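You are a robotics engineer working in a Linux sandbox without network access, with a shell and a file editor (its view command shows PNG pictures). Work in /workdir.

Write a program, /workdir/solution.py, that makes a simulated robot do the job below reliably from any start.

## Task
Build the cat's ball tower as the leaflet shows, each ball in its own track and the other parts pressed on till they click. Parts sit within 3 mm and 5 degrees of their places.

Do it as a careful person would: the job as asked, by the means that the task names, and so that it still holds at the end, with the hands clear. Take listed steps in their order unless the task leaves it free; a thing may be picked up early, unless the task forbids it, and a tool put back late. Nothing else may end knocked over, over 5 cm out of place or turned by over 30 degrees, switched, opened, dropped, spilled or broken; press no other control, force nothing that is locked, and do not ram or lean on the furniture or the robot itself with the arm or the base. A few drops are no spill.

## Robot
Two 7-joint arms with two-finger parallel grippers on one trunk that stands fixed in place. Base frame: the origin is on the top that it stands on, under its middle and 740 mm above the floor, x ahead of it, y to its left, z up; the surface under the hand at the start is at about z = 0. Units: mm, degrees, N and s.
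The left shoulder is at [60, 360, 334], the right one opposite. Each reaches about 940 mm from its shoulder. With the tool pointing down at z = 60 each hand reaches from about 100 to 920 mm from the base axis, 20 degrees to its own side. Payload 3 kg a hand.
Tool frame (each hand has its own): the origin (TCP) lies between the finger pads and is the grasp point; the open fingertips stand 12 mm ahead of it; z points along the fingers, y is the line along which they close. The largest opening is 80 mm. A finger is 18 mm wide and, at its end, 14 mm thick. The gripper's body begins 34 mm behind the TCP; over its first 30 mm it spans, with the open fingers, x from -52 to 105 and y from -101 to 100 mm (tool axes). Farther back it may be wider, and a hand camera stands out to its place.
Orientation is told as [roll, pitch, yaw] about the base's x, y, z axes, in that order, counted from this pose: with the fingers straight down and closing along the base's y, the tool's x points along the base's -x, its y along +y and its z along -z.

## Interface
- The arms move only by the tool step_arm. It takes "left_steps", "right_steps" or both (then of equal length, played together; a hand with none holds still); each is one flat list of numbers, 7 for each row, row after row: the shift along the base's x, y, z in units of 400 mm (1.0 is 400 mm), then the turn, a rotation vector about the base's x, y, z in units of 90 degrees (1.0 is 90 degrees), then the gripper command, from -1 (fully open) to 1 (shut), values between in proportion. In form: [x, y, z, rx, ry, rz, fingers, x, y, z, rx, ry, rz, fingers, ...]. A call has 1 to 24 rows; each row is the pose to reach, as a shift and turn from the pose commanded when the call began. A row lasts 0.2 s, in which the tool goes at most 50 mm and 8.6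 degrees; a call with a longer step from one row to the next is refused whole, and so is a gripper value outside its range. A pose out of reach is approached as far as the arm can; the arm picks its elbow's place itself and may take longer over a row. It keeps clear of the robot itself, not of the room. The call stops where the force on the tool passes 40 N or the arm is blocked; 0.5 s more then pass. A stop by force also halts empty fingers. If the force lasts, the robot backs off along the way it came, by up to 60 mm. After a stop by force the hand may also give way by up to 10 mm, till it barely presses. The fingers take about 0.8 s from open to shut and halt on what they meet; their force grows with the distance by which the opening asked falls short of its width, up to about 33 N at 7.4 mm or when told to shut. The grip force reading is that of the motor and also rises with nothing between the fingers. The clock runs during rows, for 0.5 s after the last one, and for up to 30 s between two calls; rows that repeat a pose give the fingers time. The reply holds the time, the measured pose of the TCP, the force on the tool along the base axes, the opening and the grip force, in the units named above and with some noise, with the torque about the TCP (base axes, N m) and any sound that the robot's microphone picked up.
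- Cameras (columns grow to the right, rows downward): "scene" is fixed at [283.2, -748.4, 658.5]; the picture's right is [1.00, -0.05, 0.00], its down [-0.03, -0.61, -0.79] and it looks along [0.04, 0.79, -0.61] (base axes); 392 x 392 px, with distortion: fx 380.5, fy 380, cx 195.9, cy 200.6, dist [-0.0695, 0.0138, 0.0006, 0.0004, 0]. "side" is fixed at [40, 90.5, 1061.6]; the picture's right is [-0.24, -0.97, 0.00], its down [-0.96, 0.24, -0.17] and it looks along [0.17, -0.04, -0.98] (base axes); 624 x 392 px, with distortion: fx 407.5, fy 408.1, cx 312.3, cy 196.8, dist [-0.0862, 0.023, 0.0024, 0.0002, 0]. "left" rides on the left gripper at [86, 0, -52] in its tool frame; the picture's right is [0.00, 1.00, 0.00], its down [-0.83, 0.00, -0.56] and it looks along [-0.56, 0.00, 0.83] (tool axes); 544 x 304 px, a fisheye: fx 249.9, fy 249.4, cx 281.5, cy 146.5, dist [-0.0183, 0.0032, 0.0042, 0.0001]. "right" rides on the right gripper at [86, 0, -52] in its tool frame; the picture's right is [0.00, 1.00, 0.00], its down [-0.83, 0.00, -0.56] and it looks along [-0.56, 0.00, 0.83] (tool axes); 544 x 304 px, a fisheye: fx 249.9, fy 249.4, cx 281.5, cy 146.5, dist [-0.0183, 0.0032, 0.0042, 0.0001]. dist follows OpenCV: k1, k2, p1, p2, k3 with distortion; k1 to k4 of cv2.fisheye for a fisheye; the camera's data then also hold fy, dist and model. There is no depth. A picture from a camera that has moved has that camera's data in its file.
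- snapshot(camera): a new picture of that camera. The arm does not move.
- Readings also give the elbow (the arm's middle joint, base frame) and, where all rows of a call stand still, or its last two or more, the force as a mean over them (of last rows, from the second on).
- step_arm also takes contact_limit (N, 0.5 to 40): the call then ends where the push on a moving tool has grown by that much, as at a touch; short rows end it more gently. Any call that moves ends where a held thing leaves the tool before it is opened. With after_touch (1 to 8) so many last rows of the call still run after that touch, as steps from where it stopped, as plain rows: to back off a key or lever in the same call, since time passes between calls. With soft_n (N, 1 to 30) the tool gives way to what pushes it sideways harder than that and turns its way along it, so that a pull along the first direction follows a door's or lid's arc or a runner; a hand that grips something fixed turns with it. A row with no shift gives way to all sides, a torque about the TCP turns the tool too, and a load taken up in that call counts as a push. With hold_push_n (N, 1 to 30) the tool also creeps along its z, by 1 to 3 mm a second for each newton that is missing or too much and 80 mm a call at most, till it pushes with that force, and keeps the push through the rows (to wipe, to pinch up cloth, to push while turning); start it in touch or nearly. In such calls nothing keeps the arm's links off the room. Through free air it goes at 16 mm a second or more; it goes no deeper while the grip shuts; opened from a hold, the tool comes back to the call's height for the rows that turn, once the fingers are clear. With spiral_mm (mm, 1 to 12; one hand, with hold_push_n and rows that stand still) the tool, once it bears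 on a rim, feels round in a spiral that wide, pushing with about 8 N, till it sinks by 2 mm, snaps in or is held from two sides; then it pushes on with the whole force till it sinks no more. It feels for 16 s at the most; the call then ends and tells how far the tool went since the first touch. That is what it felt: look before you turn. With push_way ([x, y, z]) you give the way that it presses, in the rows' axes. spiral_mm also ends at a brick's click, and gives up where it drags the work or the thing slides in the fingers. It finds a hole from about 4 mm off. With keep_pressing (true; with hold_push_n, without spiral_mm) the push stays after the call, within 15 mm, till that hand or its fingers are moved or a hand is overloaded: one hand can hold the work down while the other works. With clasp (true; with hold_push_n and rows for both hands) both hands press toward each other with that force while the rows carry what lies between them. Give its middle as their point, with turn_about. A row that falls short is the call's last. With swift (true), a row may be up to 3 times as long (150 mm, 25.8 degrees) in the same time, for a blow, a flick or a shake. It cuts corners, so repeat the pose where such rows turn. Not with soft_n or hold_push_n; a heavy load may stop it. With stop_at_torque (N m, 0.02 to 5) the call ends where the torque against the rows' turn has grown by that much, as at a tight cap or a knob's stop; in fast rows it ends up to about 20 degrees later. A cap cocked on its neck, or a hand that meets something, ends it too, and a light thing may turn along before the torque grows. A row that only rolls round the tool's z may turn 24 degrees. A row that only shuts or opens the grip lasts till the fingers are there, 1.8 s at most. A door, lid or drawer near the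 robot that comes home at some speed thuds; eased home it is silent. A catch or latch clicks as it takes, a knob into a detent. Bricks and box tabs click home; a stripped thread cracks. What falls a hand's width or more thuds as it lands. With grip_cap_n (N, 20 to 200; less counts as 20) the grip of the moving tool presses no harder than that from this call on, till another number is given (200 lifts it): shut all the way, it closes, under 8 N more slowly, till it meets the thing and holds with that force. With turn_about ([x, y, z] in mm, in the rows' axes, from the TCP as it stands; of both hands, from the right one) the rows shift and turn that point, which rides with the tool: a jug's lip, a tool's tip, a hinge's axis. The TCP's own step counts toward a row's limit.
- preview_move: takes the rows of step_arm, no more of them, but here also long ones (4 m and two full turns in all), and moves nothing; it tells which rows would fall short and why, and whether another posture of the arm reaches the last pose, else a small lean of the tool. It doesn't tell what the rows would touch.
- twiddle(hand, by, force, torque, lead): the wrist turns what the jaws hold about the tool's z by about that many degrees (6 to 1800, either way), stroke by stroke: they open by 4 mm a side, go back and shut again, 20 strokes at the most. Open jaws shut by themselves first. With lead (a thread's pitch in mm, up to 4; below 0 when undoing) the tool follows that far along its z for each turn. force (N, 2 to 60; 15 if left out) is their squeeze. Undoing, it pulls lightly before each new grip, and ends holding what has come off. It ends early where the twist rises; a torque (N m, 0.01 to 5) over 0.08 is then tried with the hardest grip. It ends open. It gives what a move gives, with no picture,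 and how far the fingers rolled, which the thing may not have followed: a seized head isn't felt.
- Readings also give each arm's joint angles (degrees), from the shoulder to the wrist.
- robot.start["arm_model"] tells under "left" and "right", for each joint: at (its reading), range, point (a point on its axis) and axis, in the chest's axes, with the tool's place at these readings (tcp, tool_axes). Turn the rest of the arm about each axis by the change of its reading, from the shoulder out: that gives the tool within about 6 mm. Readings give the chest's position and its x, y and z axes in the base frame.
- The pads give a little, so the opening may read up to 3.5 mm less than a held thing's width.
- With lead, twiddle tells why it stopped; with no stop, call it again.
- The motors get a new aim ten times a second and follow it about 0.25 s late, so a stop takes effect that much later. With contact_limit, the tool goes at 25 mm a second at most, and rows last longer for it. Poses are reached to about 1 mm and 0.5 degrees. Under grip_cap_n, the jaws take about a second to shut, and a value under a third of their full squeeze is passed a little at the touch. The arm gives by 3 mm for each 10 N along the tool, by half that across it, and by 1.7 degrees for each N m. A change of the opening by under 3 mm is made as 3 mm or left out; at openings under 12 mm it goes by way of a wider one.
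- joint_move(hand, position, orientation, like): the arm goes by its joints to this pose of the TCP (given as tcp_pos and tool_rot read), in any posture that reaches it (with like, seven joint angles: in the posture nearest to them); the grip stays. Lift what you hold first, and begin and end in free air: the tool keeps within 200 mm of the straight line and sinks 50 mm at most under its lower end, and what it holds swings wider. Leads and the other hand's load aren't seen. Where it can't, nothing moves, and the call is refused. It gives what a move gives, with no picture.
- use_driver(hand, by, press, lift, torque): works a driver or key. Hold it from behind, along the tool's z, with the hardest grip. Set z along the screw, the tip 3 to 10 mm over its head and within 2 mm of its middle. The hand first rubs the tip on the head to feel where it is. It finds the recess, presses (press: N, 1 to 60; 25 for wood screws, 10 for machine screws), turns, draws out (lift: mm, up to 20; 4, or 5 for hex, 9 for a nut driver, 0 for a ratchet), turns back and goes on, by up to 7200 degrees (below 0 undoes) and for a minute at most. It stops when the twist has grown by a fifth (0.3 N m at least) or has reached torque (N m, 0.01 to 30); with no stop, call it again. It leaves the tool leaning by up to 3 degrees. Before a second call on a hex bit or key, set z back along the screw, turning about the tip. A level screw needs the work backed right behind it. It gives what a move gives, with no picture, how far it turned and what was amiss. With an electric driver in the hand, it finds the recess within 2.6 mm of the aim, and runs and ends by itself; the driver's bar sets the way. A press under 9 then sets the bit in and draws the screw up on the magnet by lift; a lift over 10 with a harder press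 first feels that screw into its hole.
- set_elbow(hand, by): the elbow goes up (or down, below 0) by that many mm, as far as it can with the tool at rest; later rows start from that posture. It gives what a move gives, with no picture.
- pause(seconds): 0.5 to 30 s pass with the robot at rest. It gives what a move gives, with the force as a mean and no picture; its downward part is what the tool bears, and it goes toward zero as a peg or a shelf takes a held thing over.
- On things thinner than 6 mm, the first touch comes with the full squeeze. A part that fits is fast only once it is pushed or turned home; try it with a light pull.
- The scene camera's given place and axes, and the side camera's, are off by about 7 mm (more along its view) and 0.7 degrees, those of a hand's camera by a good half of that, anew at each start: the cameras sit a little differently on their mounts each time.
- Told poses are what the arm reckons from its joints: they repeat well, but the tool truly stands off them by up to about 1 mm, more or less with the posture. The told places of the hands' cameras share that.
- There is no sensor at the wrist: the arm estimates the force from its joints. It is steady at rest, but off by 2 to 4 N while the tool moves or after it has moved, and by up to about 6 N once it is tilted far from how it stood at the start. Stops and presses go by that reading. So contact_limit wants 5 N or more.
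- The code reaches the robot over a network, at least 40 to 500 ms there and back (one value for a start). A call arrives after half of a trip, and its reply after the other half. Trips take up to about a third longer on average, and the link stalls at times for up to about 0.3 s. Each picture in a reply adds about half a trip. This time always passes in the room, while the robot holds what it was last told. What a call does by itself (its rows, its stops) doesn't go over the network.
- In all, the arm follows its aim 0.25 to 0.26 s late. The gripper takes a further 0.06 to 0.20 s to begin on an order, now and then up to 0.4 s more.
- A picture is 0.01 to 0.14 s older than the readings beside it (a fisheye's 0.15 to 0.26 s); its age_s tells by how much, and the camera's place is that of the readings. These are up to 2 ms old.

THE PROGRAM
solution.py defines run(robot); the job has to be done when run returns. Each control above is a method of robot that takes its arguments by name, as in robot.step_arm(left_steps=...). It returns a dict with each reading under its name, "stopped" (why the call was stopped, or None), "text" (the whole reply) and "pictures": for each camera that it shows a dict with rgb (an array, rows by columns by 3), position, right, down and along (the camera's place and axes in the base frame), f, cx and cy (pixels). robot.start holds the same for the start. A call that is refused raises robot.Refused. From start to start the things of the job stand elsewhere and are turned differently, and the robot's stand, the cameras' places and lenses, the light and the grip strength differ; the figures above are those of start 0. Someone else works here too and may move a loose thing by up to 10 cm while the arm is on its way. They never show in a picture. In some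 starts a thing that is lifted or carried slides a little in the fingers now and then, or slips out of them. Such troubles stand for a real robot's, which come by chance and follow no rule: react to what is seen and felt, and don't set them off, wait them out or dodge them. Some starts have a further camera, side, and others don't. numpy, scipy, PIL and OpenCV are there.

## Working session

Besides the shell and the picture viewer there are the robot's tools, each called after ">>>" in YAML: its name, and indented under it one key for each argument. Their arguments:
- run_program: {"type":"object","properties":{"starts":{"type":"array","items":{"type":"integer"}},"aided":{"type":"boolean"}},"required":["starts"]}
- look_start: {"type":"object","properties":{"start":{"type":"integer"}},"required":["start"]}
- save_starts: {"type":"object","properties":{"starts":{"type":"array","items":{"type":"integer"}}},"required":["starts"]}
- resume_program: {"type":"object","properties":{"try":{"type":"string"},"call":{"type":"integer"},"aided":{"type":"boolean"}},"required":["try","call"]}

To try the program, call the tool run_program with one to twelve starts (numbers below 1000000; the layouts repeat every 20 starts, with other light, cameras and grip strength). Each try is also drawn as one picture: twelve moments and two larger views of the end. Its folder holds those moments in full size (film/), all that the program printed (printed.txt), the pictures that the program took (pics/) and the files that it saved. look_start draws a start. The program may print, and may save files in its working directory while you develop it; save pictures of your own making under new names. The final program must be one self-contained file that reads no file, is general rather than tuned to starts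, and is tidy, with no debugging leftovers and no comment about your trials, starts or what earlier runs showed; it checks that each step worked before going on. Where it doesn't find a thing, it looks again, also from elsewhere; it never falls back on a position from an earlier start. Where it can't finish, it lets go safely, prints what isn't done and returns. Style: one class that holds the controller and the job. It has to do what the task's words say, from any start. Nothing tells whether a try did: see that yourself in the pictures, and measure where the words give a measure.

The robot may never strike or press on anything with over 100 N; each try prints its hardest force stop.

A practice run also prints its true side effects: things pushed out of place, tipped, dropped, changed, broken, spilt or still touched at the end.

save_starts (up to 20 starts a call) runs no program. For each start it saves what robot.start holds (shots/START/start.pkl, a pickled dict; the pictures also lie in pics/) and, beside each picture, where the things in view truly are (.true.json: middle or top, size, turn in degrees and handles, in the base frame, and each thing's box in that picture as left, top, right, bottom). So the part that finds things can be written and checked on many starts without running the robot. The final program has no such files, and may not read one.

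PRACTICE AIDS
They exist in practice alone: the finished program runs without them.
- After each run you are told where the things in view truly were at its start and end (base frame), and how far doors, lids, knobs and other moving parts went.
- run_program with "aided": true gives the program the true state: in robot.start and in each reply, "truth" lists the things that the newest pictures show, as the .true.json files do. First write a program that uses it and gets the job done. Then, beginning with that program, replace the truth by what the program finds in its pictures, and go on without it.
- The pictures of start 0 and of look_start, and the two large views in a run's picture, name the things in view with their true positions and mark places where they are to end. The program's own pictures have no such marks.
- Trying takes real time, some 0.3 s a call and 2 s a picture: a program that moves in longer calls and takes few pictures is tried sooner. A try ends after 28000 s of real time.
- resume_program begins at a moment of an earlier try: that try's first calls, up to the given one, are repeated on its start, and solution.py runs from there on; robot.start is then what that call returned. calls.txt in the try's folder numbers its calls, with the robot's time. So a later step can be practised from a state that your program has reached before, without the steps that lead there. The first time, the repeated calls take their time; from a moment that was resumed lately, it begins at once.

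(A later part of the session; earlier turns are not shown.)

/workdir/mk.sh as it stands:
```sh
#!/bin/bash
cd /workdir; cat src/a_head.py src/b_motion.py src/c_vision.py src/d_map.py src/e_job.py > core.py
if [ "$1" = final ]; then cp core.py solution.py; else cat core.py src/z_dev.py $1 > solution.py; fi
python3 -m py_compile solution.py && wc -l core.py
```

```bash
cd /workdir && cat src/e_job.py src/z_dev.py
```

```text
    # ------------------------------------------------------------------ taking parts

    def grasps(self, hand, name, place):
        """Poses for gripping a standing part, the best first, with their costs."""
        height, _, opening, pitches = GRIPS[name]
        rated = []
        for yaw, pitch in self.attitudes(hand, place, pitches):
            pose = np.r_[place[:3], yaw, pitch]
            pose[:3] += -height * self.axes(pose)[:, 2] if name in BALLS else height * UP[:3]
            cost = self.strain(hand, pose)
            if len(rated) >= 30 and cost > sorted(each[0] for each in rated)[29]:
                break
            room = min(self.clearance(hand, pose + rise * UP, opening, (name,)) for rise in (0, 30, 65))
            if room > 2.5:
                rated.append((cost + 2.5 * max(14 - room, 0) + 0.6 * max(15 - self.cloth_gap(pose), 0), pose))
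        return sorted(rated, key=lambda each: each[0])

    def fetch(self, name):
        """Finds a loose part, grips it and lifts it."""
        place = self.at[name] if name in self.at else self.search(name, LOOSE[name])
        height, width, opening, _ = GRIPS[name]
        over = max(SHAPES[name][k][-1, 1] for k in range(len(SHAPES[name]))) - height + 24
        nearer = "left" if place[1] > 0 else "right"
        for hand in (nearer, OTHER[nearer]):
            self.make_room(hand)
            grasps = self.grasps(hand, name, place)
            if grasps:
                break
        else:
            self.search(name, LOOSE[name])
            raise RuntimeError(f"there is no room to grip the {name} part")
        if name not in SPHERES + ("stalk",) and self.measured_by != hand:
            self.view_tower(hand)
        self.jaws(hand, 80)
        above = self.approach(hand, [pose + 105 * UP for _, pose in grasps], beyond=(-50, -105))
        to_grip = above - 105 * UP - np.r_[place[:3], 0, 0]
        views = [self.look(hand)]
        seen = self.spot(views[0], name, LOOSE[name])
        if seen is None:
            self.search(name, LOOSE[name])
            raise RuntimeError(f"the {name} part wasn't where it was expected")
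        self.at[name] = seen
        if np.linalg.norm(seen[:2] - place[:2]) > 15 or self.clearance(hand, np.r_[seen[:3], 0, 0] + to_grip, opening, (name,)) < 1:
            raise RuntimeError(f"the {name} part has moved")
        self.glide(hand, np.r_[seen[:3], 0, 0] + to_grip + over * UP, 20)
        views.append(self.look(hand))
        place = self.confirm(views, name, seen, (5, 5, 2, 0.05, 0.05), (4, 2, 2))
        if place is None:
            self.shift(hand, 50, 20)
            raise RuntimeError(f"the {name} part has moved")
        self.at[name] = place
        self.jaws(hand, opening)
        grip = np.r_[place[:3], 0, 0] + to_grip
        if self.glide(hand, grip + 8 * UP, 4, touch=8) or self.glide(hand, grip, 2, touch=8):
            self.shift(hand, over + 20)
            raise RuntimeError(f"the hand met something beside the {name} part")
        got = self.jaws(hand, width if name == "pompom" else 0)
        if abs(got - width) > 5:
            self.jaws(hand, opening)
            self.shift(hand, over + 20)
            raise RuntimeError(f"the {name} part isn't between the fingers")
        across = self.measured_axes(hand)[:, 1]
        self.home = place.copy()
        place[:3] -= across * np.dot(place[:3] - self.reading(hand, "tcp_pos"), across)
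        self.hold(hand, name, place)
        self.shift(hand, 24)

    def check_grip(self, view):
        """Measures how the part now sits in the hand."""
        hand, name = self.load["hand"], self.load["name"]
        place = self.confirm([view], name, self.at[name], (1.5, 1.5, 1, 0.05, 0.05), (5, 3, 2))
        if place is None or np.linalg.norm(place[:3] - self.at[name][:3]) > 1.5:
            lean = 0.05 if name in SPHERES else 5
            slid = self.confirm([view], name, self.at[name], (6, 6, 6, lean, lean), (24, 16, 8, 4, 2))
            place = place if slid is None else slid
        if place is not None:
            self.hold(hand, name, place)
        elif name == "pompom":
            self.load = None
            raise RuntimeError("the pompom isn't in the hand")

    def release(self, opening, rise):
        hand = self.load["hand"]
        self.load = None
        self.jaws(hand, opening)
        self.shift(hand, rise)

    def put_back(self):
        """Sets the held part down where it was taken from."""
        hand, name = self.load["hand"], self.load["name"]
        pitch = self.attitude[hand][1]
        goals = [self.bringing(self.home + 30 * UP, yaw, pitch) for yaw, _ in self.attitudes(hand, self.home, (pitch,))]
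        goals = [goal for goal in goals if self.clearance(hand, goal - 30 * UP, GRIPS[name][2]) > 1] or goals
        goal = self.approach(hand, goals, beyond=(-30,))
        self.glide(hand, goal - 30 * UP, 2, touch=6)
        self.release(GRIPS[name][2], 36)

    # ------------------------------------------------------------------ building

    def lay_ball(self, name):
        """Lays the held ball into the channel of the top track."""
        hand, track = self.load["hand"], self.top()

        def pose_at(yaw, pitch):
            outward = -np.array([np.cos(np.radians(yaw)), np.sin(np.radians(yaw))])
            return self.bringing(np.r_[self.at[track][:2] + CHANNEL[name] * outward, SEAT[name]], yaw, pitch)

        before = self.at[track][:2]
        poses = [pose_at(*pair) for pair in self.attitudes(hand, before, (0,))]
        poses = [pose for pose in poses if self.clearance(hand, pose, 40, self.built) > 3]
        poses.sort(key=lambda pose: self.strain(hand, pose))
        attitude = self.approach(hand, [pose + 85 * UP for pose in poses], beyond=(-85,))[3:]
        view = self.look(hand)
        self.check_grip(view)
        if not self.find_tower(view):
            self.park(hand)
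            self.view_tower(OTHER[hand])
            self.make_room(hand)
        if np.linalg.norm(self.at[track][:2] - before) > 10:
            raise RuntimeError("the tower has moved")
        pose = pose_at(*attitude)
        self.glide(hand, pose + 25 * UP, 15)
        self.glide(hand, pose + 5 * UP, 4, touch=7) or self.glide(hand, pose - 1.0 * UP, 1.2, touch=6)
        if self.at[name][2] > SEAT[name] + 4:
            self.shift(hand, 40)
            raise RuntimeError(f"the {name} ball met something over its track")
        self.release(38, 30)
        self.shift(hand, 50, 20)

    def hover(self, name, rise):
        """Brings the held part upright over its seat. Returns the hand's yaw and pitch."""
        hand = self.load["hand"]
        axis = self.load["axis"]
        pitch = np.degrees(np.arctan2(axis[0], -axis[2]))
        seat = np.r_[self.at["base"][:2], SEAT[name]]
        poses = [self.bringing(seat, *pair) for pair in self.attitudes(hand, seat, (pitch,))]
        poses = [pose for pose in poses if self.clearance(hand, pose, GRIPS[name][2], self.built) > 5]
        return self.approach(hand, [pose + rise * UP for pose in poses], beyond=(-rise,))[3:]

    def tower_stayed(self, hand):
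        """Whether the tower stands where it was measured, as the given idle hand sees it."""
        view = self.look(hand)
        for name in self.built[::-1]:
            if name not in SPHERES + ("stalk",):
                place = self.confirm([view], name, self.at[name], (4, 4, 0.5, 0.05, 0.05), (4, 2))
                if place is not None:
                    return np.linalg.norm(place[:2] - self.at[name][:2]) < 4
        return False

    def press(self, hand, name):
        """Pushes straight down till the part clicks, then eases off."""
        def nudge(rise):
            return self.call("step_arm", **{f"{hand}_steps": [0, 0, rise / 400, 0, 0, 0, 1 - self.opening[hand] / 40] * 2})

        if self.clicks == 0:
            self.stay(hand, 10, hold_push_n=14 if name == "pompom" else 26, push_way=[0, 0, -1])
        for _ in range(14):
            if self.clicks or self.reading(hand, "force")[2] > 35 or nudge(-1.5)["stopped"]:
                break
        for _ in range(3):
            if self.reading(hand, "force")[2] > 5:
                nudge(0.3 * self.reading(hand, "force")[2])

    def press_top(self, hand, name):
        """Presses a part that lies on its seat home with the shut fingertips."""
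        top = np.r_[self.at[name][:2], SEAT[name] + max(piece[-1, 1] for piece in SHAPES[name]) + 12]
        self.jaws(hand, 0)
        pairs = [(self.attitude[hand][0], 0)] + self.attitudes(hand, top, (0,))
        above = self.approach(hand, [np.r_[top, pair] + 32 * UP for pair in pairs], beyond=(-32,))
        if self.glide(hand, above - 18 * UP, 4, touch=7) or self.glide(hand, above - 36 * UP, 1.5, touch=7):
            if self.pose(hand)[2] < top[2] + 8:
                self.press(hand, name)
        self.shift(hand, 30, 8)

    def plug_on(self, name):
        """Sets the held track, roof or stalk on the tower and presses it home."""
        hand = self.load["hand"]
        self.hover(name, 34)
        view = self.look(hand)
        self.check_grip(view)
        before = self.at["base"][:2]
        if not (self.find_tower(view) if name == "stalk" else self.tower_stayed(OTHER[hand])):
            self.park(hand)
            self.view_tower(OTHER[hand])
            self.make_room(hand)
        if np.linalg.norm(self.pose(hand)[:2] - before) > 60 or np.linalg.norm(self.at["base"][:2] - before) > 10:
            self.hover(name, 34)
            self.check_grip(self.look(hand))
        axis = self.load["axis"]
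        attitude = self.attitude[hand][0], np.degrees(np.arctan2(axis[0], -axis[2]))
        seat = self.bringing(np.r_[self.at["base"][:2], SEAT[name]], *attitude) + self.error(name)
        self.clicks = 0
        for rise, step in ((22, 4), (17, 2), (14, 1.5), (-1.5, 1.5)):
            if self.glide(hand, seat + rise * UP, step, touch=7):
                break
        if self.at[name][2] > SEAT[name] + 6:
            self.stay(hand, 2, hold_push_n=10, push_way=[0, 0, -1], spiral_mm=5)
            self.check_load(hand)
        if not SEAT[name] - 4 < self.at[name][2] < SEAT[name] + 6:
            self.shift(hand, 30)
            self.park(hand)
            self.view_tower(OTHER[hand])
            raise RuntimeError(f"the {name} part didn't find its seat")
        self.press(hand, name)
        self.at[name] = np.r_[self.at["base"][:2], SEAT[name], 0, 0]
        self.release(GRIPS[name][2] - 6, 36)
        self.shift(hand, 70, 20)

    def crown(self, name):
        """Slips the lightly held pompom over the stalk's tip and presses it on with the fingertips."""
        hand = self.load["hand"]
        attitude = self.hover(name, 45)
        view = self.look(hand)
        self.check_grip(view)
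        if not self.find_tower(view):
            raise RuntimeError("the tower isn't to be seen")
        tip = self.confirm([view], "stalk", self.at["stalk"], (1, 1, 0.2, 0.05, 0.05), (4, 2, 2))
        tip = self.at["stalk"] if tip is None else tip
        seat = self.bringing(np.r_[tip[:2], SEAT[name]], *attitude) + self.error(name)
        self.clicks = 0
        for rise, step in ((22, 6), (16, 2), (13, 1.5), (2, 1.0)):
            self.glide(hand, seat + rise * UP, step)
        self.look(hand)
        self.release(52, 50)
        self.press_top(hand, name)
        self.shift(hand, 30, 20)

    def near_seat(self, name):
        """Whether the part was last known to be about where it belongs."""
        if name not in self.at:
            return False
        radius = np.linalg.norm(self.at[name][:2] - self.at["base"][:2])
        return abs(radius - CHANNEL.get(name, 0)) < 9 and abs(self.at[name][2] - SEAT[name]) < 7

    def check_seat(self, hand, name):
        """Looks whether the part is in its place, and presses it again if it hasn't clicked."""
        self.jaws(hand, 80)
        for take in (lambda: self.look(hand), lambda: self.view_tower(hand), lambda: self.outlook(hand, OUTLOOKS[2])):
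            view = take()
            place = self.spot(view, name, SEAT[name])
            if place is not None:
                self.at[name] = place
                if self.near_seat(name):
                    break
        else:
            self.search(name, LOOSE[name])
            raise RuntimeError(f"the {name} part isn't in its place")
        if name not in BALLS:
            for _ in range(2):
                if not self.clicks:
                    self.press_top(hand, name)
            if not self.clicks:
                self.doubts.append(f"No click was heard from the {name} part.")
            self.at[name][2:] = SEAT[name], 0, 0
        self.built.append(name)
        if name == self.top():
            self.tower_is(self.at[name], hand)

    def error(self, name):
        return 0

    def note(self, *words):
        pass

    def add(self, name):
        """One step of the leaflet."""
        if self.load is None and not self.near_seat(name):
            self.fetch(name)
        if self.load is not None:
            self.worker = self.load["hand"]
            self.make_room(self.worker)
            (self.lay_ball if name in BALLS else self.crown if name == "pompom" else self.plug_on)(name)
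        self.check_seat(self.worker, name)

    def attempt(self, what, action, *arguments, tries=8):
        """Repeats an action till it works."""
        for _ in range(tries):
            try:
                return action(*arguments)
            except (RuntimeError, self.robot.Refused) as trouble:
                print(f"{what}: {trouble}")
        raise RuntimeError(f"gave up {what}")

    def build(self):
        try:
            self.survey()
            for name in STEPS:
                self.attempt(f"adding the {name} part", self.add, name)
        except (RuntimeError, self.robot.Refused) as trouble:
            print(trouble)
        try:
            if self.load is not None:
                self.attempt("putting a part back", self.put_back, tries=2)
            for hand in SIDE:
                self.attempt(f"clearing the {hand} hand", self.park, hand, tries=2)
        except RuntimeError as trouble:
            print(trouble)
        missing = [name for name in STEPS if name not in self.built]
        print("Not on the tower: " + ", ".join(missing) if missing else "The tower is built.", *self.doubts, sep="\n")


def run(robot):
    TowerBuilder(robot).build()


# ======================= development hooks
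import time
np.set_printoptions(precision=2,suppress=True,linewidth=170)
NM={'base':'cat tower base','orange':'middle ball track','green':'upper ball track','roof':'tower roof','stalk':'spring stalk','pompom':'felt pompom'}
HALF=dict(base=34,orange=28,green=28,roof=18,stalk=51.5,pompom=1)
class Dev(TowerBuilder):
    n=0
    def call(s,c,**a):
        o=super().call(c,**a); s.n+=1
        if c=='snapshot' and 'truth' in o: s.truth=o['truth']
        ex=[l for l in o['text'].split('\n') if 'as much as was asked' not in l and not l.startswith(('left_','right_','chest','t:','left joints','right joints','taken','every row','truth'))]
        if ex: print(f'   [{s.n}] t={s.readings["t"]}',c,[e[:150] for e in ex])
        return o
    def note(s,*w): print(f'  [{s.n}]',*w)
    def tr(s,name,place):
        L=[t for t in getattr(s,'truth',[]) if t['name']==NM.get(name,'track ball')]
        if not L: return ''
        t=min(L,key=lambda t:np.linalg.norm(np.array(t['centre'])-place[:3]))
        return f"err {place[:3]-(np.array(t['centre'])-[0,0,HALF.get(name,0)])} tilt {t['tilt']}"
    def fit(s,views,g,sl,*a,**k):
        pl,sh=super().fit(views,g,sl,*a,**k)
        for n in pl: sh[n]>0.5 and s.n>10 and print(f'    [{s.n}] fit {n} {views[-1]["hand"][0]}{len(views)} {pl[n]} {sh[n]:.2f}',s.tr(n,pl[n]))
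        return pl,sh
    def hold(s,h,n,p):
        super().hold(h,n,p); print(f'  [{s.n}] hold',n,'off',s.load['offset'],'axis',s.load['axis'],'w',s.load['width'],'pose',s.pose(h))
    def press(s,h,n):
        print(f'  [{s.n}] touch',s.load and s.at[s.load['name']],s.pose(h),s.reading(h,'force')); super().press(h,n); r=s.clicks
        print(f'  [{s.n}] pressed',r,s.pose(h),s.reading(h,'force'),s.reading(h,'grip_width')); return r
    def add(s,n):
        print(f'== [{s.n}] t={s.readings["t"]} add',n); super().add(n)
    def survey(s):
        super().survey(); print('mount',s.mount,'leaflet',s.leaflet)
def run(robot):
    Dev(robot).build(); print(' '*2500)
```

```bash
cd /workdir && ./mk.sh
```

```text
1073 core.py
```

>>> run_program:
  starts: [0,1,2,3,4,5]
  aided: true

```text
start 0: the program ran to its end; ended at 121 s after 130 calls; force stops 0; side effects: none; picture: runs/021_start0/film.png
truly, at the start (base frame, mm): cat tower base middle [239.0, 24.0, 34.0], turned 101.0 degrees; track ball middle [193.0, 322.0, 22.0], turned -90.0 degrees; track ball middle [193.0, 247.0, 22.0], turned -90.0 degrees; track ball middle [193.0, 397.0, 22.0], turned -90.0 degrees; middle ball track middle [348.0, 332.0, 32.0], turned -90.0 degrees; upper ball track middle [377.0, -297.0, 32.0], turned -88.0 degrees; tower roof middle [226.0, -213.0, 22.0], turned -88.0 degrees; spring stalk middle [215.0, -347.0, 58.0], turned -88.0 degrees; felt pompom middle [409.0, -52.0, 17.0], turned 160.0 degrees; cat tower leaflet middle [586.0, 60.0, 133.0], turned -91.0 degrees; first cat tower tray middle [298.0, 312.0, 6.0], turned -90.0 degrees; blue t-shirt middle [299.0, 556.0, 39.0], its own corners (two of the hem, then the upper outer ends) [[303.0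, 478.0, 7.0], [272.0, 561.0, 2.0], [398.0, 575.0, 1.0], [227.0, 499.0, 3.0]], the middle of its top edge [374.0, 616.0, 7.0], 15% lying open; second cat tower tray middle [308.0, -259.0, 9.0], turned -88.0 degrees
truly, at the end (base frame, mm): cat tower base middle [239.0, 24.0, 34.0], turned 101.0 degrees; track ball middle [193.0, 322.0, 22.0], turned -90.0 degrees; track ball middle [193.0, 247.0, 22.0], turned -90.0 degrees; track ball middle [193.0, 397.0, 22.0], turned -90.0 degrees; middle ball track middle [348.0, 332.0, 32.0], turned -90.0 degrees; upper ball track middle [377.0, -297.0, 32.0], turned -88.0 degrees; tower roof middle [226.0, -213.0, 22.0], turned -88.0 degrees; spring stalk middle [215.0, -347.0, 58.0], turned -88.0 degrees; felt pompom middle [409.0, -52.0, 17.0], turned 160.0 degrees; blue t-shirt middle [299.0, 556.0, 39.0], its own corners (two of the hem, then the upper outer ends) [[303.0, 478.0, 7.0], [272.0, 561.0, 2.0], [398.0, 575.0, 1.0], [227.0, 499.0, 3.0]], the middle of its top edge [374.0, 616.0, 7.0], 15% lying open; first cat tower tray middle [298.0, 312.0, 6.0], turned -90.0 degrees; second cat tower tray middle [308.0, -259.0, 9.0], turned -88.0 degrees

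start 1: the program ran to its end; ended at 417 s after 255 calls; force stops 0; side effects: none; picture: runs/021_start1/film.png
truly, at the start (base frame, mm): cat tower base middle [365.0, -33.0, 34.0], turned -87.0 degrees; track ball middle [295.0, 268.0, 22.0], turned -95.0 degrees; track ball middle [288.0, 193.0, 22.0], turned -95.0 degrees; track ball middle [301.0, 343.0, 22.0], turned -95.0 degrees; middle ball track middle [450.0, 265.0, 32.0], turned -95.0 degrees; upper ball track middle [469.0, -381.0, 32.0], turned -88.0 degrees; tower roof middle [318.0, -299.0, 22.0], turned -88.0 degrees; spring stalk middle [308.0, -433.0, 58.0], turned -88.0 degrees; felt pompom middle [530.0, -114.0, 17.0], turned 11.0 degrees; cat tower leaflet middle [685.0, -30.0, 133.0], turned -91.0 degrees; first cat tower tray middle [398.0, 249.0, 6.0], turned -95.0 degrees; second cat tower tray middle [400.0, -344.0, 9.0], turned -88.0 degrees; blue t-shirt middle [399.0, 505.0, 39.0], its own corners (two of the hem, then the upper outer ends) [[403.0, 428.0, 7.0], [372.0, 511.0, 2.0], [499.0, 525.0, 1.0], [327.0, 449.0, 3.0]], the middle of its top edge [474.0, 566.0, 7.0], 15% lying open
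truly, at the end (base frame, mm): cat tower base middle [365.0, -33.0, 34.0], turned -87.0 degrees; track ball middle [295.0, 7.0, 33.0], turned -81.0 degrees; track ball middle [308.0, 0.0, 77.0], turned -110.0 degrees; track ball middle [318.0, -6.0, 121.0], turned -84.0 degrees; middle ball track middle [365.0, -33.0, 84.0], turned -125.0 degrees; upper ball track middle [365.0, -33.0, 128.0], turned -58.0 degrees; tower roof middle [365.0, -33.0, 162.0], turned -56.0 degrees; spring stalk middle [365.0, -33.0, 220.0], turned -43.0 degrees; felt pompom middle [365.0, -33.0, 277.0], turned 24.0 degrees; blue t-shirt middle [399.0, 505.0, 39.0], its own corners (two of the hem, then the upper outer ends) [[403.0, 428.0, 7.0], [372.0, 511.0, 2.0], [499.0, 525.0, 1.0], [327.0, 449.0, 3.0]], the middle of its top edge [474.0, 566.0, 7.0], 15% lying open; second cat tower tray middle [400.0, -344.0, 9.0], turned -88.0 degrees; first cat tower tray middle [398.0, 250.0, 6.0], turned -95.0 degrees

start 2: the program ran to its end; ended at 458 s after 270 calls; force stops 0; side effects: none; picture: runs/021_start2/film.png
truly, at the start (base frame, mm): cat tower base middle [392.0, -75.0, 34.0], turned -172.0 degrees; track ball middle [287.0, 232.0, 22.0], turned -91.0 degrees; track ball middle [286.0, 157.0, 22.0], turned -91.0 degrees; track ball middle [288.0, 307.0, 22.0], turned -91.0 degrees; middle ball track middle [442.0, 239.0, 32.0], turned -91.0 degrees; upper ball track middle [466.0, -405.0, 32.0], turned -86.0 degrees; tower roof middle [312.0, -328.0, 22.0], turned -86.0 degrees; spring stalk middle [307.0, -461.0, 58.0], turned -86.0 degrees; felt pompom middle [518.0, -271.0, 21.0], turned 34.0 degrees; first cat tower tray middle [392.0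, 220.0, 6.0], turned -91.0 degrees; cat tower leaflet middle [688.0, -83.0, 133.0], turned -91.0 degrees; second cat tower tray middle [395.0, -370.0, 9.0], turned -86.0 degrees; blue t-shirt middle [399.0, 455.0, 39.0], its own corners (two of the hem, then the upper outer ends) [[403.0, 378.0, 7.0], [372.0, 461.0, 2.0], [499.0, 475.0, 1.0], [327.0, 399.0, 3.0]], the middle of its top edge [474.0, 516.0, 7.0], 15% lying open
truly, at the end (base frame, mm): cat tower base middle [392.0, -75.0, 34.0], turned -172.0 degrees; track ball middle [323.0, -36.0, 33.0], turned -91.0 degrees; track ball middle [336.0, -43.0, 77.0], turned -106.0 degrees; track ball middle [346.0, -49.0, 121.0], turned -64.0 degrees; middle ball track middle [392.0, -75.0, 84.0], turned -108.0 degrees; upper ball track middle [392.0, -75.0, 128.0], turned -71.0 degrees; tower roof middle [392.0, -75.0, 162.0], turned -71.0 degrees; spring stalk middle [392.0, -75.0, 220.0], turned -53.0 degrees; felt pompom middle [392.0, -75.0, 277.0], turned 48.0 degrees; blue t-shirt middle [399.0, 455.0, 39.0], its own corners (two of the hem, then the upper outer ends) [[403.0, 378.0, 7.0], [372.0, 461.0, 2.0], [499.0, 475.0, 1.0], [327.0, 399.0, 3.0]], the middle of its top edge [474.0, 516.0, 7.0], 15% lying open; second cat tower tray middle [395.0, -370.0, 9.0], turned -86.0 degrees; first cat tower tray middle [392.0, 220.0, 6.0], turned -91.0 degrees

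start 3: the program ran to its end; ended at 138 s after 98 calls; force stops 0; side effects: none; picture: runs/021_start3/film.png
truly, at the start (base frame, mm): cat tower base middle [353.0, -83.0, 34.0], turned 91.0 degrees; track ball middle [235.0, 211.0, 22.0], turned -85.0 degrees; track ball middle [242.0, 136.0, 22.0], turned -85.0 degrees; track ball middle [229.0, 286.0, 22.0], turned -85.0 degrees; middle ball track middle [389.0, 234.0, 32.0], turned -85.0 degrees; upper ball track middle [422.0, -445.0, 32.0], turned -84.0 degrees; tower roof middle [265.0, -373.0, 22.0], turned -84.0 degrees; spring stalk middle [264.0, -507.0, 58.0], turned -84.0 degrees; felt pompom middle [479.0, -304.0, 21.0], turned -104.0 degrees; cat tower leaflet middle [638.0, -49.0, 133.0], turned -90.0 degrees; second cat tower tray middle [350.0, -413.0, 9.0], turned -84.0 degrees; first cat tower tray middle [341.0, 210.0, 6.0], turned -85.0 degrees
truly, at the end (base frame, mm): cat tower base middle [353.0, -83.0, 34.0], turned 91.0 degrees; track ball middle [235.0, 211.0, 22.0], turned -85.0 degrees; track ball middle [242.0, 136.0, 22.0], turned -85.0 degrees; track ball middle [229.0, 286.0, 22.0], turned -85.0 degrees; middle ball track middle [389.0, 234.0, 32.0], turned -85.0 degrees; upper ball track middle [422.0, -445.0, 32.0], turned -84.0 degrees; tower roof middle [265.0, -373.0, 22.0], turned -84.0 degrees; spring stalk middle [264.0, -507.0, 58.0], turned -84.0 degrees; felt pompom middle [479.0, -304.0, 21.0], turned -104.0 degrees; blue t-shirt middle [349.0, 456.0, 39.0], its own corners (two of the hem, then the upper outer ends) [[353.0, 378.0, 7.0], [322.0, 461.0, 2.0], [448.0, 475.0, 1.0], [277.0, 399.0, 3.0]], the middle of its top edge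 [424.0, 516.0, 7.0], 15% lying open; second cat tower tray middle [350.0, -413.0, 9.0], turned -84.0 degrees; first cat tower tray middle [341.0, 210.0, 6.0], turned -85.0 degrees

start 4: the program ran to its end; ended at 385 s after 245 calls; force stops 1, the hardest at 46 N; side effects: none; picture: runs/021_start4/film.png
truly, at the start (base frame, mm): cat tower base middle [273.0, 0.0, 34.0], turned 163.0 degrees; track ball middle [198.0, 308.0, 22.0], turned -92.0 degrees; track ball middle [196.0, 233.0, 22.0], turned -92.0 degrees; track ball middle [200.0, 383.0, 22.0], turned -92.0 degrees; middle ball track middle [353.0, 313.0, 32.0], turned -92.0 degrees; upper ball track middle [363.0, -352.0, 32.0], turned -92.0 degrees; tower roof middle [218.0, -260.0, 22.0], turned -92.0 degrees; spring stalk middle [198.0, -392.0, 58.0], turned -92.0 degrees; felt pompom middle [452.0, 45.0, 17.0], turned -175.0 degrees; cat tower leaflet middle [592.0, 21.0, 133.0], turned -90.0 degrees; first cat tower tray middle [303.0, 295.0, 6.0], turned -92.0 degrees; blue t-shirt middle [299.0, 556.0, 39.0], its own corners (two of the hem, then the upper outer ends) [[303.0, 478.0, 7.0], [272.0, 561.0, 2.0], [398.0, 575.0, 1.0], [227.0, 499.0, 3.0]], the middle of its top edge [374.0, 616.0, 7.0], 15% lying open
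truly, at the end (base frame, mm): cat tower base middle [273.0, 0.0, 34.0], turned 163.0 degrees; track ball middle [204.0, 42.0, 33.0], turned -122.0 degrees; track ball middle [217.0, 34.0, 77.0], turned -109.0 degrees; track ball middle [227.0, 28.0, 121.0], turned -101.0 degrees; middle ball track middle [273.0, 0.0, 84.0], turned -121.0 degrees; upper ball track middle [273.0, 0.0, 128.0], turned -62.0 degrees; tower roof middle [273.0, 0.0, 162.0], turned -77.0 degrees; spring stalk middle [273.0, 0.0, 220.0], turned -47.0 degrees; felt pompom middle [273.0, 0.0, 277.0], turned 170.0 degrees; blue t-shirt middle [299.0, 556.0, 39.0], its own corners (two of the hem, then the upper outer ends) [[303.0, 478.0, 7.0], [272.0, 561.0, 2.0], [398.0, 575.0, 1.0], [227.0, 499.0, 3.0]], the middle of its top edge [374.0, 616.0, 7.0], 15% lying open; second cat tower tray middle [296.0, -310.0, 9.0], turned -92.0 degrees; first cat tower tray middle [303.0, 295.0, 6.0], turned -92.0 degrees

start 5: the program ran to its end; ended at 440 s after 249 calls; force stops 1, the hardest at 49 N; side effects: none; picture: runs/021_start5/film.png
truly, at the start (base frame, mm): cat tower base middle [272.0, -30.0, 34.0], turned -87.0 degrees; track ball middle [189.0, 262.0, 22.0], turned -91.0 degrees; track ball middle [188.0, 187.0, 22.0], turned -91.0 degrees; track ball middle [190.0, 337.0, 22.0], turned -91.0 degrees; middle ball track middle [344.0, 270.0, 32.0], turned -91.0 degrees; upper ball track middle [368.0, -365.0, 32.0], turned -85.0 degrees; tower roof middle [212.0, -291.0, 22.0], turned -85.0 degrees; spring stalk middle [210.0, -425.0, 58.0], turned -85.0 degrees; felt pompom middle [272.0, -181.0, 17.0], turned 1.0 degrees; cat tower leaflet middle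 [587.0, -8.0, 133.0], turned -89.0 degrees; first cat tower tray middle [294.0, 250.0, 6.0], turned -91.0 degrees; second cat tower tray middle [296.0, -332.0, 9.0], turned -85.0 degrees
truly, at the end (base frame, mm): cat tower base middle [272.0, -30.0, 34.0], turned -87.0 degrees; track ball middle [203.0, 9.0, 33.0], turned -81.0 degrees; track ball middle [215.0, 3.0, 77.0], turned -94.0 degrees; track ball middle [226.0, -4.0, 121.0], turned -100.0 degrees; middle ball track middle [272.0, -30.0, 84.0], turned -106.0 degrees; upper ball track middle [272.0, -30.0, 128.0], turned -55.0 degrees; tower roof middle [272.0, -30.0, 162.0], turned -70.0 degrees; spring stalk middle [272.0, -30.0, 220.0], turned -39.0 degrees; felt pompom middle [272.0, -30.0, 277.0], turned -59.0 degrees; blue t-shirt middle [299.0, 505.0, 39.0], its own corners (two of the hem, then the upper outer ends) [[303.0, 428.0, 7.0], [272.0, 511.0, 2.0], [399.0, 525.0, 1.0], [227.0, 449.0, 3.0]], the middle of its top edge [374.0, 566.0, 7.0], 15% lying open; second cat tower tray middle [296.0, -332.0, 9.0], turned -85.0 degrees; first cat tower tray middle [294.0, 251.0, 6.0], turned -91.0 degrees
```

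```bash
cd /workdir; for s in 0 3; do echo "#### $s"; cut -c1-200 runs/021_start$s/printed.txt | head -70; done
```

```text
#### 0
    [13] fit base r1 [234.07  25.65  -4.41   0.04   0.01] 0.95 err [-4.93  1.65 -4.41] tilt 0
    [16] fit base r1 [242.82  18.37  -3.23   0.02  -0.03] 1.00 err [ 3.82 -5.63 -3.23] tilt 0
    [16] fit base r3 [239.69  23.84  -0.01   0.05   0.  ] 0.97 err [ 0.69 -0.16 -0.01] tilt 0
    [21] fit base l1 [240.17  23.06  -1.97   0.07  -0.  ] 1.00 err [ 1.17 -0.94 -1.97] tilt 0
    [24] fit base l1 [237.93  24.7   -2.02   0.08   0.04] 1.00 err [-1.07  0.7  -2.02] tilt 0
    [24] fit base l3 [239.23  24.38   0.     0.06   0.02] 0.91 err [0.23 0.38 0.  ] tilt 0
mount {'left': array([-0.11,  0.83, -1.71, -0.18,  0.35, -0.05]), 'right': array([ 3.8 ,  3.32, -1.16, -0.58,  0.  ,  0.06])} leaflet (array([ 1.  , -0.02]), array([0.02, 1.  ]), np.float64(488.0), np
== [24] t=44.9 add red
   [26] t=48.4 preview_move ["left hand would fall short: row 12 (row 12: the arm would meet the robot's body; short by 31.0 mm and 0.0 degrees; no clear posture reaches the last p"]
   [27] t=48.4 preview_move ["left hand would fall short: row 13 (row 13: the arm would meet the robot's body; short by 31.0 mm and 0.0 degrees; no clear posture reaches the last p"]
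   [28] t=48.4 preview_move ["left hand would fall short: row 12 (row 12: the arm would meet the robot's body; short by 29.0 mm and 0.0 degrees; no clear posture reaches the last p"]
   [29] t=48.4 preview_move ["left hand would fall short: row 12 (row 12: the arm would meet the robot's body; short by 29.0 mm and 0.0 degrees; no clear posture reaches the last p"]
   [30] t=48.4 preview_move ["left hand would fall short: row 12 (row 12: the arm would meet the robot's body; short by 28.0 mm and 0.0 degrees; no clear posture reaches the last p"]
   [31] t=48.4 preview_move ["left hand would fall short: row 12 (row 12: the arm would meet the robot's body; short by 28.0 mm and 0.0 degrees; no clear posture reaches the last p"]
   [32] t=48.4 preview_move ["left hand would fall short: row 9, 10, 11 (row 9: the arm would meet the robot's body; short by 31.0 mm and 0.0 degrees; no clear posture reaches the "]
   [33] t=48.4 preview_move ["left hand would fall short: row 10, 11, 12 (row 10: the arm would meet the robot's body; short by 31.0 mm and 0.0 degrees; no clear posture reaches th"]
   [34] t=48.4 preview_move ["left hand would fall short: row 4, 5, 6, 7 (row 4: the arm would meet the robot's body; short by 11.0 mm and 2.0 degrees; another posture of the arm r"]
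   [35] t=48.4 preview_move ["left hand would fall short: row 5, 6, 7, 8 (row 5: the arm would meet the robot's body; short by 9.0 mm and 1.0 degrees; another posture of the arm re"]
   [36] t=48.4 preview_move ["left hand would fall short: row 11, 12, 13 (row 11: the arm would meet the robot's body; short by 90.0 mm and 0.0 degrees; no clear posture reaches th"]
   [37] t=48.4 preview_move ["left hand would fall short: row 12, 13, 14 (row 12: the arm would meet the robot's body; short by 90.0 mm and 0.0 degrees; no clear posture reaches th"]
adding the red part: the left arm finds no way
== [37] t=48.4 add red
   [39] t=57.1 preview_move ["left hand would fall short: row 12 (row 12: the arm would meet the robot's body; short by 31.0 mm and 0.0 degrees; no clear posture reaches the last p"]
   [40] t=57.1 preview_move ["left hand would fall short: row 13 (row 13: the arm would meet the robot's body; short by 31.0 mm and 0.0 degrees; no clear posture reaches the last p"]
   [41] t=57.1 preview_move ["left hand would fall short: row 12 (row 12: the arm would meet the robot's body; short by 29.0 mm and 0.0 degrees; no clear posture reaches the last p"]
   [42] t=57.1 preview_move ["left hand would fall short: row 12 (row 12: the arm would meet the robot's body; short by 29.0 mm and 0.0 degrees; no clear posture reaches the last p"]
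   [43] t=57.1 preview_move ["left hand would fall short: row 12 (row 12: the arm would meet the robot's body; short by 28.0 mm and 0.0 degrees; no clear posture reaches the last p"]
   [44] t=57.1 preview_move ["left hand would fall short: row 12 (row 12: the arm would meet the robot's body; short by 28.0 mm and 0.0 degrees; no clear posture reaches the last p"]
   [45] t=57.1 preview_move ["left hand would fall short: row 9, 10, 11 (row 9: the arm would meet the robot's body; short by 31.0 mm and 0.0 degrees; no clear posture reaches the "]
   [46] t=57.1 preview_move ["left hand would fall short: row 10, 11, 12 (row 10: the arm would meet the robot's body; short by 31.0 mm and 0.0 degrees; no clear posture reaches th"]
   [47] t=57.1 preview_move ["left hand would fall short: row 4, 5, 6, 7 (row 4: the arm would meet the robot's body; short by 11.0 mm and 2.0 degrees; another posture of the arm r"]
   [48] t=57.1 preview_move ["left hand would fall short: row 5, 6, 7, 8 (row 5: the arm would meet the robot's body; short by 9.0 mm and 1.0 degrees; another posture of the arm re"]
   [49] t=57.1 preview_move ["left hand would fall short: row 11, 12, 13 (row 11: the arm would meet the robot's body; short by 90.0 mm and 0.0 degrees; no clear posture reaches th"]
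   [50] t=57.1 preview_move ["left hand would fall short: row 12, 13, 14 (row 12: the arm would meet the robot's body; short by 90.0 mm and 0.0 degrees; no clear posture reaches th"]
adding the red part: the left arm finds no way
== [50] t=57.1 add red
   [52] t=65.9 preview_move ["left hand would fall short: row 12 (row 12: the arm would meet the robot's body; short by 31.0 mm and 0.0 degrees; no clear posture reaches the last p"]
   [53] t=65.9 preview_move ["left hand would fall short: row 13 (row 13: the arm would meet the robot's body; short by 31.0 mm and 0.0 degrees; no clear posture reaches the last p"]
   [54] t=65.9 preview_move ["left hand would fall short: row 12 (row 12: the arm would meet the robot's body; short by 29.0 mm and 0.0 degrees; no clear posture reaches the last p"]
   [55] t=65.9 preview_move ["left hand would fall short: row 12 (row 12: the arm would meet the robot's body; short by 29.0 mm and 0.0 degrees; no clear posture reaches the last p"]
   [56] t=65.9 preview_move ["left hand would fall short: row 12 (row 12: the arm would meet the robot's body; short by 28.0 mm and 0.0 degrees; no clear posture reaches the last p"]
   [57] t=65.9 preview_move ["left hand would fall short: row 12 (row 12: the arm would meet the robot's body; short by 28.0 mm and 0.0 degrees; no clear posture reaches the last p"]
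   [58] t=65.9 preview_move ["left hand would fall short: row 9, 10, 11 (row 9: the arm would meet the robot's body; short by 31.0 mm and 0.0 degrees; no clear posture reaches the "]
   [59] t=65.9 preview_move ["left hand would fall short: row 10, 11, 12 (row 10: the arm would meet the robot's body; short by 31.0 mm and 0.0 degrees; no clear posture reaches th"]
   [60] t=65.9 preview_move ["left hand would fall short: row 4, 5, 6, 7 (row 4: the arm would meet the robot's body; short by 11.0 mm and 2.0 degrees; another posture of the arm r"]
   [61] t=65.9 preview_move ["left hand would fall short: row 5, 6, 7, 8 (row 5: the arm would meet the robot's body; short by 9.0 mm and 1.0 degrees; another posture of the arm re"]
   [62] t=65.9 preview_move ["left hand would fall short: row 11, 12, 13 (row 11: the arm would meet the robot's body; short by 90.0 mm and 0.0 degrees; no clear posture reaches th"]
   [63] t=65.9 preview_move ["left hand would fall short: row 12, 13, 14 (row 12: the arm would meet the robot's body; short by 90.0 mm and 0.0 degrees; no clear posture reaches th"]
adding the red part: the left arm finds no way
== [63] t=65.9 add red
   [65] t=74.7 preview_move ["left hand would fall short: row 12 (row 12: the arm would meet the robot's body; short by 31.0 mm and 0.0 degrees; no clear posture reaches the last p"]
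   [66] t=74.7 preview_move ["left hand would fall short: row 13 (row 13: the arm would meet the robot's body; short by 31.0 mm and 0.0 degrees; no clear posture reaches the last p"]
   [67] t=74.7 preview_move ["left hand would fall short: row 12 (row 12: the arm would meet the robot's body; short by 29.0 mm and 0.0 degrees; no clear posture reaches the last p"]
   [68] t=74.7 preview_move ["left hand would fall short: row 12 (row 12: the arm would meet the robot's body; short by 29.0 mm and 0.0 degrees; no clear posture reaches the last p"]
   [69] t=74.7 preview_move ["left hand would fall short: row 12 (row 12: the arm would meet the robot's body; short by 28.0 mm and 0.0 degrees; no clear posture reaches the last p"]
   [70] t=74.7 preview_move ["left hand would fall short: row 12 (row 12: the arm would meet the robot's body; short by 28.0 mm and 0.0 degrees; no clear posture reaches the last p"]
   [71] t=74.7 preview_move ["left hand would fall short: row 9, 10, 11 (row 9: the arm would meet the robot's body; short by 31.0 mm and 0.0 degrees; no clear posture reaches the "]
   [72] t=74.7 preview_move ["left hand would fall short: row 10, 11, 12 (row 10: the arm would meet the robot's body; short by 31.0 mm and 0.0 degrees; no clear posture reaches th"]
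   [73] t=74.7 preview_move ["left hand would fall short: row 4, 5, 6, 7 (row 4: the arm would meet the robot's body; short by 11.0 mm and 2.0 degrees; another posture of the arm r"]
   [74] t=74.7 preview_move ["left hand would fall short: row 5, 6, 7, 8 (row 5: the arm would meet the robot's body; short by 9.0 mm and 1.0 degrees; another posture of the arm re"]
   [75] t=74.7 preview_move ["left hand would fall short: row 11, 12, 13 (row 11: the arm would meet the robot's body; short by 90.0 mm and 0.0 degrees; no clear posture reaches th"]
   [76] t=74.7 preview_move ["left hand would fall short: row 12, 13, 14 (row 12: the arm would meet the robot's body; short by 90.0 mm and 0.0 degrees; no clear posture reaches th"]
adding the red part: the left arm finds no way
== [76] t=74.7 add red
   [78] t=83.4 preview_move ["left hand would fall short: row 12 (row 12: the arm would meet the robot's body; short by 31.0 mm and 0.0 degrees; no clear posture reaches the last p"]
   [79] t=83.4 preview_move ["left hand would fall short: row 13 (row 13: the arm would meet the robot's body; short by 31.0 mm and 0.0 degrees; no clear posture reaches the last p"]
   [80] t=83.4 preview_move ["left hand would fall short: row 12 (row 12: the arm would meet the robot's body; short by 29.0 mm and 0.0 degrees; no clear posture reaches the last p"]
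   [81] t=83.4 preview_move ["left hand would fall short: row 12 (row 12: the arm would meet the robot's body; short by 29.0 mm and 0.0 degrees; no clear posture reaches the last p"]
   [82] t=83.4 preview_move ["left hand would fall short: row 12 (row 12: the arm would meet the robot's body; short by 28.0 mm and 0.0 degrees; no clear posture reaches the last p"]
   [83] t=83.4 preview_move ["left hand would fall short: row 12 (row 12: the arm would meet the robot's body; short by 28.0 mm and 0.0 degrees; no clear posture reaches the last p"]
#### 3
    [13] fit base r1 [350.53 -84.89  -2.57   0.03  -0.02] 1.00 err [-2.47 -1.89 -2.57] tilt 0
    [16] fit base r1 [357.51 -83.1   -2.52   0.04   0.01] 1.00 err [ 4.51 -0.1  -2.52] tilt 0
    [16] fit base r3 [353.65 -82.77   0.     0.05  -0.01] 0.88 err [0.65 0.23 0.  ] tilt 0
    [21] fit base l1 [355.67 -78.42 -11.49   0.06   0.  ] 0.99 err [  2.67   4.58 -11.49] tilt 0
    [21] fit base l1 [355.67 -78.39 -11.49   0.01   0.01] 0.99 err [  2.67   4.61 -11.49] tilt 0
    [26] fit base r1 [355.47 -84.09   1.83   0.     0.  ] 0.88 err [ 2.47 -1.09  1.83] tilt 0
calibrating the left camera: the base isn't where it was
    [31] fit base l1 [355.66 -78.32 -11.53   0.02   0.01] 0.98 err [  2.66   4.68 -11.53] tilt 0
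    [31] fit base l1 [355.67 -78.27 -11.67   0.01   0.01] 0.98 err [  2.67   4.73 -11.67] tilt 0
    [36] fit base r1 [356.02 -83.63   1.07   0.     0.  ] 0.87 err [ 3.02 -0.63  1.07] tilt 0
calibrating the left camera: the base isn't where it was
    [41] fit base l1 [355.58 -78.53 -11.64   0.02   0.01] 0.99 err [  2.58   4.47 -11.64] tilt 0
    [41] fit base l1 [355.58 -78.51 -11.72   0.01   0.01] 0.99 err [  2.58   4.49 -11.72] tilt 0
    [46] fit base r1 [355.56 -83.53   1.58  -0.     0.  ] 0.88 err [ 2.56 -0.53  1.58] tilt 0
calibrating the left camera: the base isn't where it was
    [51] fit base l1 [355.53 -78.38 -11.48   0.01   0.01] 0.98 err [  2.53   4.62 -11.48] tilt 0
    [51] fit base l1 [355.54 -78.34 -11.61   0.01   0.  ] 0.99 err [  2.54   4.66 -11.61] tilt 0
    [56] fit base r1 [355.57 -83.76   1.62   0.     0.  ] 0.94 err [ 2.57 -0.76  1.62] tilt 0
calibrating the left camera: the base isn't where it was
    [61] fit base l1 [355.68 -79.02 -11.84   0.01   0.01] 0.99 err [  2.68   3.98 -11.84] tilt 0
    [61] fit base l1 [355.7  -78.99 -11.97   0.01   0.01] 0.99 err [  2.7    4.01 -11.97] tilt 0
    [66] fit base r1 [355.61 -83.33   1.1    0.     0.  ] 0.91 err [ 2.61 -0.33  1.1 ] tilt 0
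calibrating the left camera: the base isn't where it was
    [71] fit base l1 [355.28 -78.56 -11.52   0.02   0.01] 0.99 err [  2.28   4.44 -11.52] tilt 0
    [71] fit base l1 [355.28 -78.53 -11.61   0.02   0.01] 0.99 err [  2.28   4.47 -11.61] tilt 0
    [76] fit base r1 [355.72 -83.26   1.19   0.     0.  ] 0.89 err [ 2.72 -0.26  1.19] tilt 0
calibrating the left camera: the base isn't where it was
    [81] fit base l1 [356.33 -78.51 -11.71   0.01   0.01] 0.99 err [  3.33   4.49 -11.71] tilt 0
    [81] fit base l1 [356.33 -78.49 -11.81   0.01   0.01] 0.99 err [  3.33   4.51 -11.81] tilt 0
    [86] fit base r1 [355.61 -83.35   1.42  -0.     0.01] 0.89 err [ 2.61 -0.35  1.42] tilt 0
calibrating the left camera: the base isn't where it was
    [91] fit base l1 [355.77 -78.37 -11.41   0.01   0.01] 0.99 err [  2.77   4.63 -11.41] tilt 0
    [91] fit base l1 [355.77 -78.34 -11.53   0.01   0.01] 0.99 err [  2.77   4.66 -11.53] tilt 0
    [96] fit base r1 [355.77 -83.36   1.36   0.     0.  ] 0.86 err [ 2.77 -0.36  1.36] tilt 0
calibrating the left camera: the base isn't where it was
gave up calibrating the left camera
Not on the tower: red, orange, yellow, green, blue, roof, stalk, pompom
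                                                                                                                                                                                                        
```

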